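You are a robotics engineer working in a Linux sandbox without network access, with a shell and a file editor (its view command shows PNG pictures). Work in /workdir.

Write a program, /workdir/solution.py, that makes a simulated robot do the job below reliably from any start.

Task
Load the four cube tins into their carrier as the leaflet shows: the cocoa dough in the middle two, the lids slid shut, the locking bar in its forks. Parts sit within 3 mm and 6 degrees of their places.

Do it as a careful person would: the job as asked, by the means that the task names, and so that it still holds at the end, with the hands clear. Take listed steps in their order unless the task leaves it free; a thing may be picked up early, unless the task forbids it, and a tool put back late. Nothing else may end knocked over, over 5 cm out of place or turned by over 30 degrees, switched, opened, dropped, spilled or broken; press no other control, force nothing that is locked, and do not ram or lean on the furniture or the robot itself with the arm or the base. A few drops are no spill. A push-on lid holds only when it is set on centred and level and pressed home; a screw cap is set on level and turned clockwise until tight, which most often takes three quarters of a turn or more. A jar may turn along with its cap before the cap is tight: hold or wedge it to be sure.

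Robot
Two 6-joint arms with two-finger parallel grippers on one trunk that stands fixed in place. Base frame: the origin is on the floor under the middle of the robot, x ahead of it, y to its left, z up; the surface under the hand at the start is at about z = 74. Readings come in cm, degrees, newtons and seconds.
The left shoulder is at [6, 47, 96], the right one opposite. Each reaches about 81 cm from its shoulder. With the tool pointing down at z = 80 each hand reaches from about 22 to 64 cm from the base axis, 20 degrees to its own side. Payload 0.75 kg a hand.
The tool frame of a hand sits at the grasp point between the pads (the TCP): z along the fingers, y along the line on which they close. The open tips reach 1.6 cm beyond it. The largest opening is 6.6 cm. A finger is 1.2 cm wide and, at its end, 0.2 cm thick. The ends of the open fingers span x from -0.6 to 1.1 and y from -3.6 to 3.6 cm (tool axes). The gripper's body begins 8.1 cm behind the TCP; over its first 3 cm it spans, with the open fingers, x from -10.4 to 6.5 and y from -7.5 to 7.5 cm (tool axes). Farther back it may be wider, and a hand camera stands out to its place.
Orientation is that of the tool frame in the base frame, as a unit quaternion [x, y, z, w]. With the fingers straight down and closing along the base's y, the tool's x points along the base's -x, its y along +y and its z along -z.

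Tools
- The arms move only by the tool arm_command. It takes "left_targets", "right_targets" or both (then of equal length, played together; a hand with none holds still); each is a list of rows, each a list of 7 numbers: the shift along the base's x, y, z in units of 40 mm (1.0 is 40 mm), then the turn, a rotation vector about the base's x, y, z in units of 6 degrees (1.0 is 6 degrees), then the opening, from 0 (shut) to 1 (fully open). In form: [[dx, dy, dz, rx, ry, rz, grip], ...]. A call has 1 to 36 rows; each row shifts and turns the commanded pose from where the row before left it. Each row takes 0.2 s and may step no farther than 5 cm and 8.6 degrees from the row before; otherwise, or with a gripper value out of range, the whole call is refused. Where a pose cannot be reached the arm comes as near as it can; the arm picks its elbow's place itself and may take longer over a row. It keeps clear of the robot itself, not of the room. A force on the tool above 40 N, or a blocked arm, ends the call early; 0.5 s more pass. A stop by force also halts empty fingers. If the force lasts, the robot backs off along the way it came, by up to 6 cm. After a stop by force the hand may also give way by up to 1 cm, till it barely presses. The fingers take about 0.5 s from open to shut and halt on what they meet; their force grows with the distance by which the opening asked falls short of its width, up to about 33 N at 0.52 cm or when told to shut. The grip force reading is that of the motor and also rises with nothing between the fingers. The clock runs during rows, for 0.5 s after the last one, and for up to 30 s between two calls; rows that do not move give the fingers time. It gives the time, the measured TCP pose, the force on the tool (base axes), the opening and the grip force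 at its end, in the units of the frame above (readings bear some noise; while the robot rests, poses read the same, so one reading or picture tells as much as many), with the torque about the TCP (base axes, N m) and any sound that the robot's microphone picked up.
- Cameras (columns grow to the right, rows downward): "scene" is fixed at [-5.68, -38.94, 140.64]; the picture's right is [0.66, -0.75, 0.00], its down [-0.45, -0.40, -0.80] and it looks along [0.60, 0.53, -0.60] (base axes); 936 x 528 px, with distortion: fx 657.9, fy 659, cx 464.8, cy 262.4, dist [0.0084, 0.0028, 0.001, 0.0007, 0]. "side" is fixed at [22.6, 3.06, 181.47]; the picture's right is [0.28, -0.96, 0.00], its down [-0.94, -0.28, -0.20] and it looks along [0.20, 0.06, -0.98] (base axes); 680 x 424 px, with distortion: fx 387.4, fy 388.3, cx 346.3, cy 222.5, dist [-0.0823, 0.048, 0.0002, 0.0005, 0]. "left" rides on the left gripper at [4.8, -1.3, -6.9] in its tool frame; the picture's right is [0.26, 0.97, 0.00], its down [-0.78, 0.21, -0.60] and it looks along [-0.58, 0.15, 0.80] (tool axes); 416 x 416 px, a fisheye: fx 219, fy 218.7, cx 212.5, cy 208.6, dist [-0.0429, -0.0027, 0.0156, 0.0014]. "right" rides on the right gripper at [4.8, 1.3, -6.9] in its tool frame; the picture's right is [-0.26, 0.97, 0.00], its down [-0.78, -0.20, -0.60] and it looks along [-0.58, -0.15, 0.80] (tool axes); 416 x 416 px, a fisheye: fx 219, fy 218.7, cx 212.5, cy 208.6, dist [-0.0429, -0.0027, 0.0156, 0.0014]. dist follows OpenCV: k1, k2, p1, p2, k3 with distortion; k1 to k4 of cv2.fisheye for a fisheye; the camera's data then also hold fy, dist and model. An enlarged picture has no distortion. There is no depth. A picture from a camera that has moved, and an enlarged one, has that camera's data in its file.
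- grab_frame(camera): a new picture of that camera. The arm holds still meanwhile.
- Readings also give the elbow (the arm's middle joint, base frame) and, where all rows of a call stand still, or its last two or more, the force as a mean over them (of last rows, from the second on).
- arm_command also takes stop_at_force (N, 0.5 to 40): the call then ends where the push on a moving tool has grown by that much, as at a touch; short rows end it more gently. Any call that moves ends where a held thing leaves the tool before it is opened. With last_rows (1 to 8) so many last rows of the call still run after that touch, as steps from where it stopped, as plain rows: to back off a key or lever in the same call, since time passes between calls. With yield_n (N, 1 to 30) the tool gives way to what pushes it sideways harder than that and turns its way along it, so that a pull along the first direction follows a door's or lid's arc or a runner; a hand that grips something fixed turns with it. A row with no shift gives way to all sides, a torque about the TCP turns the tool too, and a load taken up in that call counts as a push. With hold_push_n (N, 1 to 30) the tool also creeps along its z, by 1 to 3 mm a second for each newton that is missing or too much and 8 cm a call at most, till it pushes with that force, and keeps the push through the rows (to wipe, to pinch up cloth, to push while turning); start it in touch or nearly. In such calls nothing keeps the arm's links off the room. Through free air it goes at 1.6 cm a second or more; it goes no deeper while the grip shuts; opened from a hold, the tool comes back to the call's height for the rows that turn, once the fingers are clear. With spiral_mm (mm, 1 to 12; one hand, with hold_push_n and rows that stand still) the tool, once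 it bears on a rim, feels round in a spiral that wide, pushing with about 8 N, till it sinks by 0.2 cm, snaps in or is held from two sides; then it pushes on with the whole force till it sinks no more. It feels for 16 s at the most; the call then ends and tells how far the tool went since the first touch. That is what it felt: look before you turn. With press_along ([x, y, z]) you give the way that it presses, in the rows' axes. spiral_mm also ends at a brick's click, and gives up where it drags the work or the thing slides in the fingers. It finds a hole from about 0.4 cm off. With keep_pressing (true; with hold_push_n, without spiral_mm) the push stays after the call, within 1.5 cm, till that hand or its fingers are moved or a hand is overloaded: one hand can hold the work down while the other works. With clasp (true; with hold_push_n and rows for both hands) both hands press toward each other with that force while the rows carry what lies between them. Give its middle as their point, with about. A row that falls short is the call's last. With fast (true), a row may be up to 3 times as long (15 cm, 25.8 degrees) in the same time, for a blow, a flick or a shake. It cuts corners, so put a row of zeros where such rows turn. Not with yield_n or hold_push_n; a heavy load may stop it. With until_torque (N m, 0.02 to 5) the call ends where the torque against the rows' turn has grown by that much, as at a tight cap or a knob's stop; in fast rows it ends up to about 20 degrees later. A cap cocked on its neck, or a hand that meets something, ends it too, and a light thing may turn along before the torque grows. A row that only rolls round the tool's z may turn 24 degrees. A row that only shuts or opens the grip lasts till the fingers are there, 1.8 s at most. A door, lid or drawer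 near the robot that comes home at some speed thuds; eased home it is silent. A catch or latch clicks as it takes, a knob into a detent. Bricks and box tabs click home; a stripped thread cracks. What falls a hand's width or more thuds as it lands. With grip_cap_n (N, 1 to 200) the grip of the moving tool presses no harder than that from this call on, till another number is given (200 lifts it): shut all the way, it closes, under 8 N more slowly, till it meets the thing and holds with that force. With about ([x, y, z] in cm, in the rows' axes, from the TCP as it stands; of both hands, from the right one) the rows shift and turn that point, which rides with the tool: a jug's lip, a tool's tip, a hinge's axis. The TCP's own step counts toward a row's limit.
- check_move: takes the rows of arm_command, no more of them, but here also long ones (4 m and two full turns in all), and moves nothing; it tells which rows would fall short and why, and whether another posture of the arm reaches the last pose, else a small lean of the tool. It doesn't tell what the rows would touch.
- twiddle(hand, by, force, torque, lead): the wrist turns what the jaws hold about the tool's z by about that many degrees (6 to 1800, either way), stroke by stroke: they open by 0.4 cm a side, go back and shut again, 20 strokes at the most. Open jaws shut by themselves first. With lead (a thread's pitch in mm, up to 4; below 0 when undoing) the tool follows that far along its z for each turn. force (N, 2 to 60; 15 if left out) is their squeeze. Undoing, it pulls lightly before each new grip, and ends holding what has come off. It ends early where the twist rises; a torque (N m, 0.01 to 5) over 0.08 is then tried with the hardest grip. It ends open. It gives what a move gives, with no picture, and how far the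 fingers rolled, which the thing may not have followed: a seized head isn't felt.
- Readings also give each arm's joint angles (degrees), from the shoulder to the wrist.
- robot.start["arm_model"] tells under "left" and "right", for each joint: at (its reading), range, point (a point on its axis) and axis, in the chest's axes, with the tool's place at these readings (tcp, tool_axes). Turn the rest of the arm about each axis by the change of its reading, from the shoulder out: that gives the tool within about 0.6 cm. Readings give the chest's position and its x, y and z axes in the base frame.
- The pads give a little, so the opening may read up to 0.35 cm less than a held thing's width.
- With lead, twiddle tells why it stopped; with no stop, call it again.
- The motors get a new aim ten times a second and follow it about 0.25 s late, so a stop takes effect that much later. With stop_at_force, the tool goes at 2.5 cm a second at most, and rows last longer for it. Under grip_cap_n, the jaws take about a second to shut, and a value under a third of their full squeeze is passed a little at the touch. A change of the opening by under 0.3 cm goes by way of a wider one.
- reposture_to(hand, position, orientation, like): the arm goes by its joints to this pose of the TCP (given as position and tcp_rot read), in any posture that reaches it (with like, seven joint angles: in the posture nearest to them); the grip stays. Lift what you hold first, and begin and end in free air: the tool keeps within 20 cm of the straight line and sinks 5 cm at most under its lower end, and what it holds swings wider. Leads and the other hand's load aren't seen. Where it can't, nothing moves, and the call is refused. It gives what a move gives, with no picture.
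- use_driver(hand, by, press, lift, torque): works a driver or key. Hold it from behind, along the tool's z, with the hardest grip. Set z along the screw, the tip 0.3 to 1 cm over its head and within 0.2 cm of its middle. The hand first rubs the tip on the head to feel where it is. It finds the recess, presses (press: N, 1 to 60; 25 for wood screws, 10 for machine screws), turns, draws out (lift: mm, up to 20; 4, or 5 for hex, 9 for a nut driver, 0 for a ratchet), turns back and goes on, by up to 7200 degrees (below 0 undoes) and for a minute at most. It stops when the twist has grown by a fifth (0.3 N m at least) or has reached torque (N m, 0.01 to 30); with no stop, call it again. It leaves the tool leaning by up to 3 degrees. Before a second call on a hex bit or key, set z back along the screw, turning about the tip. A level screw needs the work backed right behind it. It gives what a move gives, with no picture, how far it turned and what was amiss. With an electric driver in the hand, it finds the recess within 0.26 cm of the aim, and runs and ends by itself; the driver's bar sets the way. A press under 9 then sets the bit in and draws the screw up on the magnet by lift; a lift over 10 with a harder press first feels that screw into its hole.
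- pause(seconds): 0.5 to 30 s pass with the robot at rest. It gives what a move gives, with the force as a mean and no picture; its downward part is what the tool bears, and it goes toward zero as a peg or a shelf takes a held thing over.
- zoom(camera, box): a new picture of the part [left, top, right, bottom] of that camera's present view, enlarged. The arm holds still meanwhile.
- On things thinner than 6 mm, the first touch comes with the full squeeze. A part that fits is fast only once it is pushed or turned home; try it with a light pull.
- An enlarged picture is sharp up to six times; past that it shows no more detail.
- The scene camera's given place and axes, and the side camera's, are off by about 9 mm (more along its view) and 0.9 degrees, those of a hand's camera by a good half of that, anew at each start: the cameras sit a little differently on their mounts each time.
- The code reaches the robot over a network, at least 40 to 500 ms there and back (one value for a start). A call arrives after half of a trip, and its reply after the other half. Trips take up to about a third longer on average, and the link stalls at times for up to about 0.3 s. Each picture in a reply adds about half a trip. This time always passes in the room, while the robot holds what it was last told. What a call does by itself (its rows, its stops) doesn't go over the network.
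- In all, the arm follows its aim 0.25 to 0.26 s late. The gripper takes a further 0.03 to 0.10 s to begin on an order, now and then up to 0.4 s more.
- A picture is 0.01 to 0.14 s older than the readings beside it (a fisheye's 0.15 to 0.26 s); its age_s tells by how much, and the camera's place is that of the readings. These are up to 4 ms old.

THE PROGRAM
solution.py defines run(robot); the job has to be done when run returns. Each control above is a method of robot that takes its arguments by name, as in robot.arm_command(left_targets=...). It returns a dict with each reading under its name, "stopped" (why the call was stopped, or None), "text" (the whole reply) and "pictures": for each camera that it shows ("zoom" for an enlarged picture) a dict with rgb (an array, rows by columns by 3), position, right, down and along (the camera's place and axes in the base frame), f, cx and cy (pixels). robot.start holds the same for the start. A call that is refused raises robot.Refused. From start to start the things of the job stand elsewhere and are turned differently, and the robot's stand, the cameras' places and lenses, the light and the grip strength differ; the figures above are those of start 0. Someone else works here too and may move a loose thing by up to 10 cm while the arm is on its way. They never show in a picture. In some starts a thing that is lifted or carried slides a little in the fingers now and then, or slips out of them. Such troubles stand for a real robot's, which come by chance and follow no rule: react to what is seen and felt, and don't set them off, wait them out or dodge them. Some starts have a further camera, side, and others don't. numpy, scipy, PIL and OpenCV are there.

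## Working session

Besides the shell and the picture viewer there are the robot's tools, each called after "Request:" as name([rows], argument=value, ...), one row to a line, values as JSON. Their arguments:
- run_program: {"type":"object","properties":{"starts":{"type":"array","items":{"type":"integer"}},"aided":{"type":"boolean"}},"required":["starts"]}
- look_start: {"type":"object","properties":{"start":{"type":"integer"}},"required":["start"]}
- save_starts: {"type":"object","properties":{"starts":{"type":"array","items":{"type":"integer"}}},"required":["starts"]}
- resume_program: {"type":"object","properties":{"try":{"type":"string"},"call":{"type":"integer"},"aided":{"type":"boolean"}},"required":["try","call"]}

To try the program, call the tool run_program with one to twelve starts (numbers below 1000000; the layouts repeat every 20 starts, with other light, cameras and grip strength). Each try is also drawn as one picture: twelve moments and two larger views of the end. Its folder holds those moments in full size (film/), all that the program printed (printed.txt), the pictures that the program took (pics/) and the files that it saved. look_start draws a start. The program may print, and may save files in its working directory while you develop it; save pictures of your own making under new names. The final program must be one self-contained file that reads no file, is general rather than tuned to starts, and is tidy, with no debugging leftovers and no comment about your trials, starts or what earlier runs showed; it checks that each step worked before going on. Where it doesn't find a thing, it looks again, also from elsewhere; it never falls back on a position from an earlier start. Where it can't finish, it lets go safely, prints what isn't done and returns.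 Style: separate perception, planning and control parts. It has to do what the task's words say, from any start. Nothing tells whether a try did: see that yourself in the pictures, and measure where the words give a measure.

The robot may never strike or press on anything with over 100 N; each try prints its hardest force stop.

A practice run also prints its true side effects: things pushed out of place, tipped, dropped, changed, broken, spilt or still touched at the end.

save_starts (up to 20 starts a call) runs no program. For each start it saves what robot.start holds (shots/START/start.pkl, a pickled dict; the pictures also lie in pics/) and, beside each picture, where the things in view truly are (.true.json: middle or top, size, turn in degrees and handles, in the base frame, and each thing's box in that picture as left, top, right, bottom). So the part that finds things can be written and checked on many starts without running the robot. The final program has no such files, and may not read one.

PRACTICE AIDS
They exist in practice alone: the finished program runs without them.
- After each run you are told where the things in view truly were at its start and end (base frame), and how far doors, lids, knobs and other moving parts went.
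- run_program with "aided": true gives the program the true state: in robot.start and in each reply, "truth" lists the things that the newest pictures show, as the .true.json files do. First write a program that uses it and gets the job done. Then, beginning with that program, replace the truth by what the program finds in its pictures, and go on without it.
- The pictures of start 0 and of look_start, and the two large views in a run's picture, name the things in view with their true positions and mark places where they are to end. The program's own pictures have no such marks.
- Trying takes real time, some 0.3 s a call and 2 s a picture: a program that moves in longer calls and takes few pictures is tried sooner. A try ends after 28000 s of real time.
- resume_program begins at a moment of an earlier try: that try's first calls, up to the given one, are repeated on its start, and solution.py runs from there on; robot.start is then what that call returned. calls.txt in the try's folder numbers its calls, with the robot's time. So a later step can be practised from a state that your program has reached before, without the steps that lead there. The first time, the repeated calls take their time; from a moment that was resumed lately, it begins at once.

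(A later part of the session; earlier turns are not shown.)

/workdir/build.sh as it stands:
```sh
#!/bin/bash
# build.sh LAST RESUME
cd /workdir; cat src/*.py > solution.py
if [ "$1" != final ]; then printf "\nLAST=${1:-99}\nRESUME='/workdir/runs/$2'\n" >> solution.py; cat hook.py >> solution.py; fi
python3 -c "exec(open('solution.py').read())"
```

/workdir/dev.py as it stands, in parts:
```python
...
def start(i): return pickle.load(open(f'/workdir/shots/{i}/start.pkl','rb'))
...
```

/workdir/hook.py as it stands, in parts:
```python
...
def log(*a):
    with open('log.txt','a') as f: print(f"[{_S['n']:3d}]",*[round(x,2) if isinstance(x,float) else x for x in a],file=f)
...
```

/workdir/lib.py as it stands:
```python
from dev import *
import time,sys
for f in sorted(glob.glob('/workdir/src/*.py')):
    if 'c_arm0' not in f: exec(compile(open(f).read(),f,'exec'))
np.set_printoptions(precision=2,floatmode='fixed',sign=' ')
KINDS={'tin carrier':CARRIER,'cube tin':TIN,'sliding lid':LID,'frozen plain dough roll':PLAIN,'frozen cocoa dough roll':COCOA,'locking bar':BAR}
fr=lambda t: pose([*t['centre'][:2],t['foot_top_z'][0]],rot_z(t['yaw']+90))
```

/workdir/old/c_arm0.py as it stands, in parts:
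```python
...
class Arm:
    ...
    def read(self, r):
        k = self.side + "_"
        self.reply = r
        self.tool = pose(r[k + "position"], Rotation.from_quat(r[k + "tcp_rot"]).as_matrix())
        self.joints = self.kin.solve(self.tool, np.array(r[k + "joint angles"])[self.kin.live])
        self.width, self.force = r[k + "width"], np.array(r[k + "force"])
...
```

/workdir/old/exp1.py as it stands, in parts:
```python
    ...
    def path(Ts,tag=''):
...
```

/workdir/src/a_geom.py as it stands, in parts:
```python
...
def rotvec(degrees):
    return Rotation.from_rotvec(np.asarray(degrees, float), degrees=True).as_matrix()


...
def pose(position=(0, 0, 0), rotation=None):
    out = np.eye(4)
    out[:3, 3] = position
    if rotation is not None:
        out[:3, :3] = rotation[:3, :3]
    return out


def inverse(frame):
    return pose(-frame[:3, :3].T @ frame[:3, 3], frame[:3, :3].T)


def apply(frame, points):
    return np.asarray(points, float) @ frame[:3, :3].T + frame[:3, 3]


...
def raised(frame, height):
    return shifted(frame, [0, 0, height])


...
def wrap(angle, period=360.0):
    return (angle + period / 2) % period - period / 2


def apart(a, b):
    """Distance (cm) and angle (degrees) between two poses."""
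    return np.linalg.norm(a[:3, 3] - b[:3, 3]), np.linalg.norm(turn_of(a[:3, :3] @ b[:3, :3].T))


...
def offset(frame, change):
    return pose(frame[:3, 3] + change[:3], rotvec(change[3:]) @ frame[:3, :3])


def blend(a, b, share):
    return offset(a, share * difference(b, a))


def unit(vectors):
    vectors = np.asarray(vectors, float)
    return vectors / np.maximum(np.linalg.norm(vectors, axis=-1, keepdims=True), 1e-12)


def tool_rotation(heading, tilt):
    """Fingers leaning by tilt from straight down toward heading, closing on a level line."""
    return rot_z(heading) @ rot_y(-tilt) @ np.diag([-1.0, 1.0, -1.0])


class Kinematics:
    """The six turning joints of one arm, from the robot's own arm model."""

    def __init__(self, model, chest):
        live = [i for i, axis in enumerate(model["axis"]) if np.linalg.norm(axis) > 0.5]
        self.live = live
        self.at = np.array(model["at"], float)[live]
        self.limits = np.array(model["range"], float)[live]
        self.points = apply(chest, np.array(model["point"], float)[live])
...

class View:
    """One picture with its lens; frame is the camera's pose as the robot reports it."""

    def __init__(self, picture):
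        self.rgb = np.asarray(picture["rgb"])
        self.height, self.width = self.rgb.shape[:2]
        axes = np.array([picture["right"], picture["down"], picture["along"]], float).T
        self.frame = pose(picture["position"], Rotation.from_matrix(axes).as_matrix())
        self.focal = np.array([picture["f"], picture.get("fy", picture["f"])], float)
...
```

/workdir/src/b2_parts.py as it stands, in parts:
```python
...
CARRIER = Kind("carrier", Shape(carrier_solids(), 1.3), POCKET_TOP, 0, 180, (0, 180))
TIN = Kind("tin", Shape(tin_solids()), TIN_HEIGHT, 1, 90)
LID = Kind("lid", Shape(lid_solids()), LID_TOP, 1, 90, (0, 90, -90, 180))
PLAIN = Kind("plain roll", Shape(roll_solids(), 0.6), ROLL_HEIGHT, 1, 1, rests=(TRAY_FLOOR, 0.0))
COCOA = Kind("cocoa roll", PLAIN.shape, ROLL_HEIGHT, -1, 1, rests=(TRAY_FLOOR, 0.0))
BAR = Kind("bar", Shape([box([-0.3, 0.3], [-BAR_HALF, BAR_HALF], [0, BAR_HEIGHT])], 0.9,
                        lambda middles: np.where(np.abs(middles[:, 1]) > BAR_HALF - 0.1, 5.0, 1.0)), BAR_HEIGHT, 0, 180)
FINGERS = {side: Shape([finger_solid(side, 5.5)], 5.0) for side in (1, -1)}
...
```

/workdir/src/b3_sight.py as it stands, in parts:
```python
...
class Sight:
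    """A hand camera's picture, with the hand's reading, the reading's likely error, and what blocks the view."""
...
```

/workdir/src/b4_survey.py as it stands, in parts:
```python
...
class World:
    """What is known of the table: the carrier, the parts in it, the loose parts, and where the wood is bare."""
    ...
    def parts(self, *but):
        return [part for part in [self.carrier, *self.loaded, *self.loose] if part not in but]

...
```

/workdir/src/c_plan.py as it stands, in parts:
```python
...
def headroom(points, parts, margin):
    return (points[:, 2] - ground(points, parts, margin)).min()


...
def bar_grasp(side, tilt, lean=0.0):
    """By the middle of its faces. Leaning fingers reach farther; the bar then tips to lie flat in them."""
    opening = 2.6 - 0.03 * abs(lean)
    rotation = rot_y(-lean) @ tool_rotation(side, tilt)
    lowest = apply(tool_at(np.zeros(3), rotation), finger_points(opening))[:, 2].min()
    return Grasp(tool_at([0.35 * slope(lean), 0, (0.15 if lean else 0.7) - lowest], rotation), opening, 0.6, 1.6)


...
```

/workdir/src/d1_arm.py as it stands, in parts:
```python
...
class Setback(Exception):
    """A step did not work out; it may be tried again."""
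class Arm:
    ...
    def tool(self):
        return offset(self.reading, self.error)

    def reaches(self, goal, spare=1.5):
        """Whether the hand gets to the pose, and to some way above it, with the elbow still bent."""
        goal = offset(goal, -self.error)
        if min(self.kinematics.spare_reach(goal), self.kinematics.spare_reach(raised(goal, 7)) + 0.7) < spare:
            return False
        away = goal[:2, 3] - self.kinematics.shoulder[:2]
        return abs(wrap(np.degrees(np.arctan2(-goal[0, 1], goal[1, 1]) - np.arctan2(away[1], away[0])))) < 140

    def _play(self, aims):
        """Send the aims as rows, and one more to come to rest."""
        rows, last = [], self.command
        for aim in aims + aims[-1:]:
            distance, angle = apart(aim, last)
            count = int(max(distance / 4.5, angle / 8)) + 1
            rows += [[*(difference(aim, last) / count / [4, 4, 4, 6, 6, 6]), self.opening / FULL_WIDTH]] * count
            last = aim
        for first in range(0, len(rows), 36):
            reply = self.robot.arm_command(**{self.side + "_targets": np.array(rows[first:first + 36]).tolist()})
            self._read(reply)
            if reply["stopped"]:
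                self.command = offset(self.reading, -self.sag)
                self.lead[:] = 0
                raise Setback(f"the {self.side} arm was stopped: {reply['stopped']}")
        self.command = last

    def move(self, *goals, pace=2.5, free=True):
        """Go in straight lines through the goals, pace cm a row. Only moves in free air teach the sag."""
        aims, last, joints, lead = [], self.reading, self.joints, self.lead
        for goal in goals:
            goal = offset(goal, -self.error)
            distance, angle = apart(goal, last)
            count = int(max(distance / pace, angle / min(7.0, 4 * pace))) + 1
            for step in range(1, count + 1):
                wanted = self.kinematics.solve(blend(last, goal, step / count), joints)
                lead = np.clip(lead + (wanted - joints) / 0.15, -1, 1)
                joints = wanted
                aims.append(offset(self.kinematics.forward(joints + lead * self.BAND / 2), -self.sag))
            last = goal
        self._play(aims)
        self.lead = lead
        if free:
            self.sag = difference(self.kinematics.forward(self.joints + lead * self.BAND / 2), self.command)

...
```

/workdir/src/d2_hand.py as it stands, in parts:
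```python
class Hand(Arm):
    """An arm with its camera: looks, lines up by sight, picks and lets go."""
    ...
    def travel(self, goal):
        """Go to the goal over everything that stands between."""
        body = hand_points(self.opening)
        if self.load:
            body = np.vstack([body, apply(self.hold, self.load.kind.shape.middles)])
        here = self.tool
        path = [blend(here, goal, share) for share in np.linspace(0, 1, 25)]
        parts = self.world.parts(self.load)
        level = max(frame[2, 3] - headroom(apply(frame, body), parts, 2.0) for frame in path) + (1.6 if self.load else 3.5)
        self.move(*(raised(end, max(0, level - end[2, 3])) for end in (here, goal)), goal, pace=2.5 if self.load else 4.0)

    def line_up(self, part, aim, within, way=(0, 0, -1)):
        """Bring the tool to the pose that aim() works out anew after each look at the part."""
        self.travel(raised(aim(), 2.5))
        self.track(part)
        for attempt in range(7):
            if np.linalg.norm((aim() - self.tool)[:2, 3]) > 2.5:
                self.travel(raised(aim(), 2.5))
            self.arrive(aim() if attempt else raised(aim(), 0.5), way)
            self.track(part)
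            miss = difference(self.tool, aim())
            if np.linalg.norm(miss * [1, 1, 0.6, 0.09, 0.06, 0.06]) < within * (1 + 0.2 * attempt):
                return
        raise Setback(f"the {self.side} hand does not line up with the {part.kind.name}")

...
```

View /workdir/runs/011_start0/film.png

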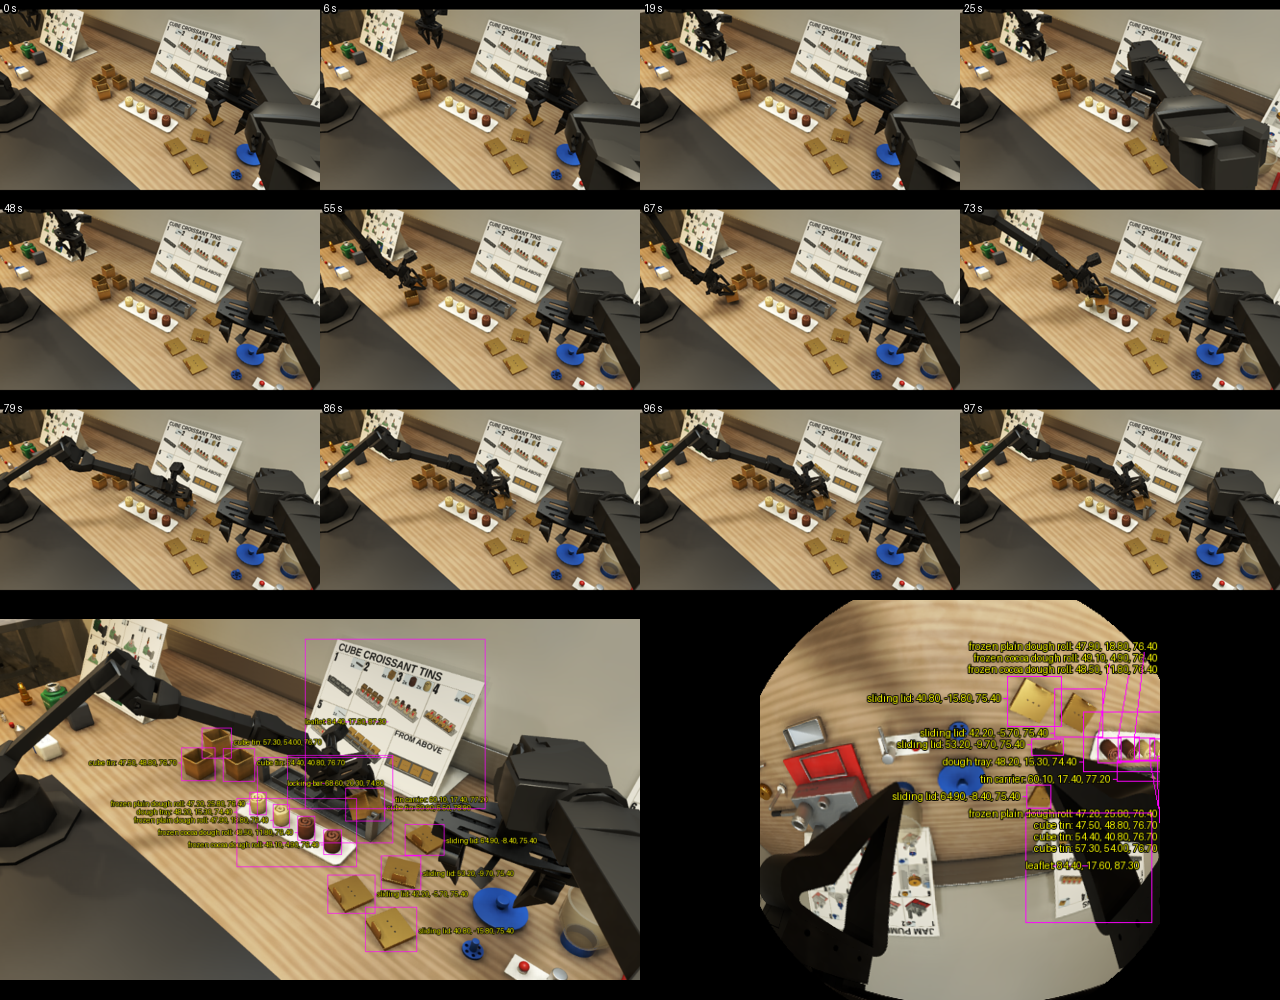

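```bash
cd /workdir && cat >> lib.py <<'EOF'
_K={k.name:k for k in (CARRIER,TIN,LID,PLAIN,COCOA,BAR)}
_OBJ={**{n:k for n,k in _K.items()},**{n+'.shape':k.shape for n,k in _K.items()},'F1':FINGERS[1],'F-1':FINGERS[-1]}
def load(f):
    class U(pickle.Unpickler):
        def persistent_load(s,i): return None if i=='robot' else globals()[i[6:]] if i.startswith('class:') else _OBJ[i]
    return U(open(f,'rb')).load()
def rundir(r): return glob.glob(f'/workdir/runs/{r}*')[0] if not os.path.isdir(f'/workdir/runs/{r}') else f'/workdir/runs/{r}'
def sight(r,n):
    d=load(f'{rundir(r)}/s/{n:03d}.pkl'); d['pic']['rgb']=np.array(Image.open(f'{rundir(r)}/s/{n:03d}.png'))
    h=Hand.__new__(Hand); h.__dict__.update(d['hand']); h.world=W=World(); W.carrier,W.loaded,W.loose=d['parts']
    S=Sight(View(d['pic']),h.mount,h.reading,h.usual_error,[(FINGERS[s],pose([0,s*h.width/2,0])) for s in(1,-1)])
    h.look=lambda *a,**k: S; h.truth=d['truth']
    return S,h
EOF
python3 - <<'EOF'
from lib import *
for n in (19,22,25,29,33,36,39,41): print(n,sight('011',n)[1].joints)
EOF
python3 - <<'EOF'
s=open('/workdir/src/a_geom.py').read()
i=s.index('class Kinematics'); j=s.index('class View')
s=s[:i]+'''def angle_about(axis, a, b):
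    """The turn about the axis that brings vector a nearest to vector b."""
    return np.degrees(np.arctan2(axis @ np.cross(a, b), a @ b - (a @ axis) * (b @ axis)))


class Kinematics:
    """The six turning joints of one arm, from the robot's own arm model. The last three meet in the wrist."""

    def __init__(self, model, chest):
        self.live = [i for i, axis in enumerate(model["axis"]) if np.linalg.norm(axis) > 0.5]
        self.at = np.array(model["at"], float)[self.live]
        self.limits = np.array(model["range"], float)[self.live]
        self.points = apply(chest, np.array(model["point"], float)[self.live])
        self.axes = unit(np.array(model["axis"], float)[self.live] @ chest[:3, :3].T)
        self.home = chest @ pose(model["tcp"], Rotation.from_matrix(np.array(model["tool_axes"], float).T).as_matrix())
        self.shoulder, elbow, self.wrist = self.points[[1, 2, 4]]
        self.upper_arm, self.forearm = elbow - self.shoulder, self.wrist - elbow
        self.lengths = np.linalg.norm([self.upper_arm, self.forearm], axis=1)
        self.wrist_in_tool = apply(inverse(self.home), self.wrist)

    def forward(self, joints):
        frame = np.eye(4)
        for turn, point in zip(rotvec(self.axes * (joints - self.at)[:, None]), self.points):
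            frame = frame @ pose(point - turn @ point, turn)
        return frame @ self.home

    def solve(self, goal, near=(0,) * 6):
        """The joints for a tool pose; of the wrist's two postures, the one whose roll is nearer to the given one."""
        axes, (upper, lower) = self.axes, self.lengths
        stretch = apply(goal, self.wrist_in_tool) - self.shoulder
        bend = np.degrees(np.arccos(np.clip((stretch @ stretch - upper ** 2 - lower ** 2) / (2 * upper * lower), -1, 1)))
        turns = np.zeros(6)
        turns[0] = angle_about(axes[0], self.wrist - self.shoulder, stretch)
        turns[2] = bend - angle_about(axes[2], self.upper_arm, self.forearm)
        swing, _, elbow = rotvec(axes[:3] * turns[:3, None])
        turns[1] = angle_about(axes[1], self.upper_arm + elbow @ self.forearm, swing.T @ stretch)
        rest = (swing @ rotvec(axes[1] * turns[1]) @ elbow).T @ goal[:3, :3] @ self.home[:3, :3].T
        roll = self.at[3] + angle_about(axes[3], axes[5], rest @ axes[5])
        turns[3] = near[3] + wrap(roll - near[3], 180) - self.at[3]
        for joint, other in ((4, 5), (5, 4)):
            rest = rotvec(axes[joint - 1] * turns[joint - 1]).T @ rest
            turns[joint] = wrap(self.at[joint] + angle_about(axes[joint], axes[other], rest @ axes[other])) - self.at[joint]
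        return self.at + turns

    def spare_reach(self, goal):
        """How much farther (cm) the wrist could get from the shoulder."""
        return self.lengths.sum() - np.linalg.norm(apply(goal, self.wrist_in_tool) - self.shoulder)

    def at_ease(self, joints):
        """Whether the joints are well within their ranges."""
        return abs(joints[3]) < 135 and ((joints > self.limits[:, 0] + 5) & (joints < self.limits[:, 1] - 5)).all()


'''+s[j:]
open('/workdir/src/a_geom.py','w').write(s)
EOF
python3 - <<'EOF'
from lib import *
st=start(0)
for side in('left','right'):
    K=Kinematics(st['arm_model'][side],pose(st['chest position'],np.array(st['chest axes']).T)); rng=np.random.default_rng(0); E=[]
    t0=time.time()
    for i in range(200):
        q=rng.uniform([-60,0,20,-120,-60,-150],[60,65,140,120,90,150]); T=K.forward(q); q2=K.solve(T,q); E.append([*apart(K.forward(q2),T),np.abs(q-q2).max()])
    print(np.max(E,0),np.median(E,0),(time.time()-t0)/200)
K=Kinematics(st['arm_model']['left'],pose(st['chest position'],np.array(st['chest axes']).T))
for P,h,t in (([61,6,79],0,45),([61,6,79],0,55),([61,28,79],0,15),([40,-3,76.5],-15,40),([37,40,79],-24,48),([70,50,79],0,30)):
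    T=pose(P,tool_rotation(h,t)); print(P,t,K.solve(T),K.spare_reach(T))
for t,l in((30,28),(30,34),(40,34),(40,40)):
  T=pose([70.5,17,74])@bar_grasp(-90,t,l).tool; print(K.solve(T),K.spare_reach(T))
EOF
```

```text
19 [  6.03  -3.00 142.29  65.48   9.30 -74.16]
22 [   2.89   15.04  143.89  145.60   28.59 -163.15]
25 [   5.16   11.78  155.95  156.89   35.79 -174.76]
29 [   2.81   18.32  155.92  154.97   42.52 -173.98]
33 [  30.22   10.80  132.56  175.00    9.79 -175.00]
36 [  36.88   19.74  115.02  170.07    0.53 -170.32]
39 [ 43.36  61.34  49.61 133.00 -34.82 -97.94]
41 [  39.75   57.45   56.13  148.78  -25.55 -105.95]
[ 0.02  0.00  0.71] [ 0.01  0.00  0.02] 0.00030351877212524413
[ 0.02  0.01  1.28] [ 0.01  0.00  0.03] 0.00030460596084594724
[61, 6, 79] 45 [ 45.10  64.91  44.94 -45.24  44.79  70.90] 2.6016146997234486
[61, 6, 79] 55 [ 46.71  63.75  52.90 -66.32  40.58  91.30] 3.9610391953018294
[61, 28, 79] 15 [20.89 48.42 67.59 -6.87 50.18 24.59] 7.178798761369784
[40, -3, 76.5] 40 [ 65.17  52.18  74.39 -53.08  38.07  88.87] 8.970525009676436
[37, 40, 79] 48 [  3.18  19.42 156.96 -22.10 -44.59   1.79] 42.72150764191017
[70, 50, 79] 30 [-3.15 52.02 64.64  2.87 33.45 -5.19] 6.460570897857657
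[ 19.37  71.50  34.53  29.96  42.33 -95.02] 1.247239357022849
[  19.92   67.09   45.64   35.91   31.29 -104.56] 2.7106361535992107
[  16.60   69.74   43.58   54.77   37.13 -122.72] 2.397189904035855
[  16.99   67.48   50.59   66.15   30.95 -138.08] 3.538071699420719
```

```bash
cd /workdir && python3 - <<'EOF'
s=open('src/a_geom.py').read()
s=s.replace('''        return abs(joints[3]) < 135 and ((joints > self.limits[:, 0] + 5) & (joints < self.limits[:, 1] - 5)).all()
''','''        margins = [5, 2, 5, 40, 5, 12]
        return ((joints > self.limits[:, 0] + margins) & (joints < self.limits[:, 1] - margins)).all()

    def follow(self, frames, joints):
        """The joints all along a chain of tool poses."""
        return np.array(list(itertools.accumulate(frames, lambda near, frame: self.solve(frame, near), initial=joints))[1:])
''')
open('src/a_geom.py','w').write(s)
s=open('src/d1_arm.py').read()
i=s.index('    def reaches'); j=s.index('    def _play')
s=s[:i]+'''    def reaches(self, goal, spare=1.5):
        """Whether the hand can come down on the pose with the elbow and the wrist both bent."""
        goal = offset(goal, -self.error)
        if min(self.kinematics.spare_reach(goal), self.kinematics.spare_reach(raised(goal, 9)) + 0.7) < spare:
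            return False
        joints = self.kinematics.follow([raised(goal, height) for height in (0, 3, 6, 9)], np.zeros(6))
        return self.kinematics.at_ease(joints) and (joints[:, 4] * np.sign(joints[0, 4]) > [14, 14, 10, 6]).all()

    def route(self, start, end, count=25):
        """Poses from start to end: in a straight line, or by the joints where that would wind up the wrist."""
        shares = np.linspace(0, 1, count)
        line = [blend(start, end, share) for share in shares]
        joints = self.kinematics.follow([offset(frame, -self.error) for frame in line], self.joints)
        if abs(joints[-1, 3]) < 100 and np.abs(joints[:, 3]).max() < 135 and np.abs(np.diff(joints[:, 3])).max() < 15:
            return line
        last = self.kinematics.solve(offset(end, -self.error))
        return [offset(self.kinematics.forward(joints[0] + share * (last - joints[0])), self.error) for share in shares]

'''+s[j:]
s=s.replace('''        if free:
''','''        distance, angle = apart(self.reading, last)
        if distance > 4 or angle > 8:
            raise Setback(f"the {self.side} hand did not get where it was sent")
        if free:
''')
open('src/d1_arm.py','w').write(s)
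s=open('src/d2_hand.py').read()
i=s.index('        here = self.tool'); j=s.index('    def line_up')
s=s[:i]+'''        parts, gap = self.world.parts(self.load), 1.6 if self.load else 3.5
        level = min(self.tool[2, 3], goal[2, 3])
        for _ in range(8):
            path = self.route(*(raised(end, max(0, level - end[2, 3])) for end in (self.tool, goal)))
            lack = gap - min(headroom(apply(frame, body), parts, 2.0) for frame in path)
            if lack < 0.2:
                break
            level += lack + 0.3
        stride = 6 if np.dot(apart(path[0], path[-1]), [1, 0.3]) < 15 else 2
        self.move(*path[::stride], goal, pace=2.5 if self.load else 4.0)

'''+s[j:]
open('src/d2_hand.py','w').write(s)
EOF
./build.sh 5 011_start0/state1.pkl; cat > lg <<'EOF'
#!/bin/bash
cat $(ls -d /workdir/runs/${1}* | tail -1)/log.txt | sed 's/  */ /g;s/\[ /[/g;s/ track//' | cut -c1-170
EOF
chmod +x lg; ./build.sh 5
```

```text
(no output)
```

Request:
run_program(starts=[0], aided=true)

```text
start 0: the program ran to its end; ended at 83 s after 42 calls; force stops 0; side effects: none; picture: runs/012_start0/film.png
truly, at the start (base frame, cm): tin carrier middle [60.6, 17.5, 77.2], turned -86.0 degrees; cube tin middle [43.7, 40.1, 76.7], turned -114.0 degrees; frozen plain dough roll middle [47.2, 25.8, 76.4], turned -85.0 degrees; sliding lid middle [42.2, -5.7, 75.4], turned -110.0 degrees; cube tin middle [47.5, 48.8, 76.7], turned -84.0 degrees; frozen cocoa dough roll middle [48.5, 11.8, 76.4], turned -15.0 degrees; sliding lid middle [40.8, -15.8, 75.4], turned -113.0 degrees; cube tin middle [54.4, 40.8, 76.7], turned -92.0 degrees; frozen cocoa dough roll middle [49.1, 4.9, 76.4], turned 55.0 degrees; sliding lid middle [64.9, -8.4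, 75.4], turned -103.0 degrees; cube tin middle [57.3, 54.0, 76.7], turned -98.0 degrees; frozen plain dough roll middle [47.9, 18.8, 76.4], turned 125.0 degrees; sliding lid middle [53.2, -9.7, 75.4], turned -67.0 degrees; locking bar middle [68.6, 20.3, 74.8], turned -88.0 degrees; valve cage middle [46.5, -28.5, 75.5], turned -90.0 degrees; valve ball middle [48.5, -36.1, 75.5], turned -90.0 degrees
truly, at the end (base frame, cm): tin carrier middle [60.7, 17.5, 77.2], turned -86.0 degrees; cube tin middle [63.3, 6.1, 78.1], turned -86.0 degrees; frozen plain dough roll middle [47.2, 25.8, 76.4], turned -85.0 degrees; sliding lid middle [42.2, -5.7, 75.4], turned -110.0 degrees; cube tin middle [47.5, 48.8, 76.7], turned -84.0 degrees; frozen cocoa dough roll middle [48.5, 11.8, 76.4], turned -15.0 degrees; sliding lid middle [40.8, -15.8, 75.4], turned -113.0 degrees; cube tin middle [54.4, 40.8, 76.7], turned -92.0 degrees; frozen cocoa dough roll middle [49.1, 4.9, 76.4], turned 55.0 degrees; sliding lid middle [64.9, -8.4, 75.4], turned -103.0 degrees; cube tin middle [57.3, 54.0, 76.7], turned -98.0 degrees; frozen plain dough roll middle [47.9, 18.8, 76.4], turned 125.0 degrees; sliding lid middle [53.2, -9.7, 75.4], turned -67.0 degrees; locking bar middle [68.6, 20.3, 74.8], turned -88.0 degrees; dough tray middle [48.2, 15.3, 74.4], turned -85.0 degrees; leaflet middle [84.4, 17.6, 87.3], turned -90.0 degrees
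Traceback (most recent call last):
  File "solution.py", line 1358, in run
    step(*args)
    ~~~~^^^^^^^
  File "solution.py", line 1219, in load_tin
    hand.track(tin)
    ~~~~~~~~~~^^^^^
  File "solution.py", line 1335, in g
    r=f(self,*a,**k); after(self,r,*a,**k); return r
  File "solution.py", line 1118, in track
    raise Setback(f"the {part.kind.name} is not where it was")
<run_path>.Setback: the tin is not where it was
```

```bash
cd /workdir && ./lg
```

```text
[0] == step 0 survey () t 0 real 0
[16] == step 1 load_tin (0,) t 27.4 real 37
[17] l grip 6.6 -> 6.62
[19] l tin [43.73 39.82 -24.17] sup 0.76 sh 0.92 de [-0.08 0.29 -0.89] tip [0.35 -0.01 8.24]
[21] l tin [43.74 39.81 -24.24] sup 0.74 sh 0.93 de [-0.12 0.40 -0.65] tip [1.10 0.04 6.81]
[23] l tin [43.73 39.81 -24.45] sup 0.70 sh 0.98 de [-0.13 0.38 -0.85] tip [0.99 0.01 6.29]
[25] l tin [43.61 39.73 -25.52] sup 0.57 sh 1.00 de [-0.19 0.05 -0.61] tip [1.05 0.15 3.88]
[26] l grip 0.0 -> 5.61
[29] l carrier [60.81 17.59 3.62] sup 0.68 sh 0.35 de [-0.37 -0.10 0.76] load [0.33 -10.94 3.77 0.87 1.57 -0.19] 0.47
[31] l carrier [60.82 17.54 3.64] sup 0.69 sh 0.31 de [-0.35 -0.15 0.68] load [0.61 -11.28 2.82 -0.12 0.28 0.33] 0.38
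[33] l carrier [60.82 17.56 3.61] sup 0.70 sh 0.30 de [-0.42 -0.15 0.76] load [-0.16 -11.26 1.93 0.74 8.46 0.20] 0.43
[35] l carrier [60.91 17.49 3.51] sup 0.69 sh 0.28 de [-0.46 -0.27 0.77] load [0.64 -11.26 2.44 -0.39 -0.16 0.48] 0.42
[37] l carrier [60.88 17.49 3.55] sup 0.70 sh 0.28 de [-0.43 -0.22 0.80] load [0.57 -11.27 2.33 0.37 0.06 0.35] 0.46
[39] l carrier [60.95 17.49 3.36] sup 0.68 sh 0.26 de [-0.47 -0.08 1.01] load [1.39 -11.32 1.92 -1.38 -5.77 0.58] 0.44
[40] l grip 6.49 -> 6.53
[42] Traceback (most recent call last):
 File "solution.py", line 1358, in run
 step(*args)
 ~~~~^^^^^^^
 File "solution.py", line 1219, in load_tin
 hand.track(tin)
 ~~~~~~~~~~^^^^^
 File "solution.py", line 1335, in g
 r=f(self,*a,**k); after(self,r,*a,**k); return r
 File "solution.py", line 1118, in
 raise Setback(f"the {part.kind.name} is not where it was")
<run_path>.Setback: the tin is not where it was
```

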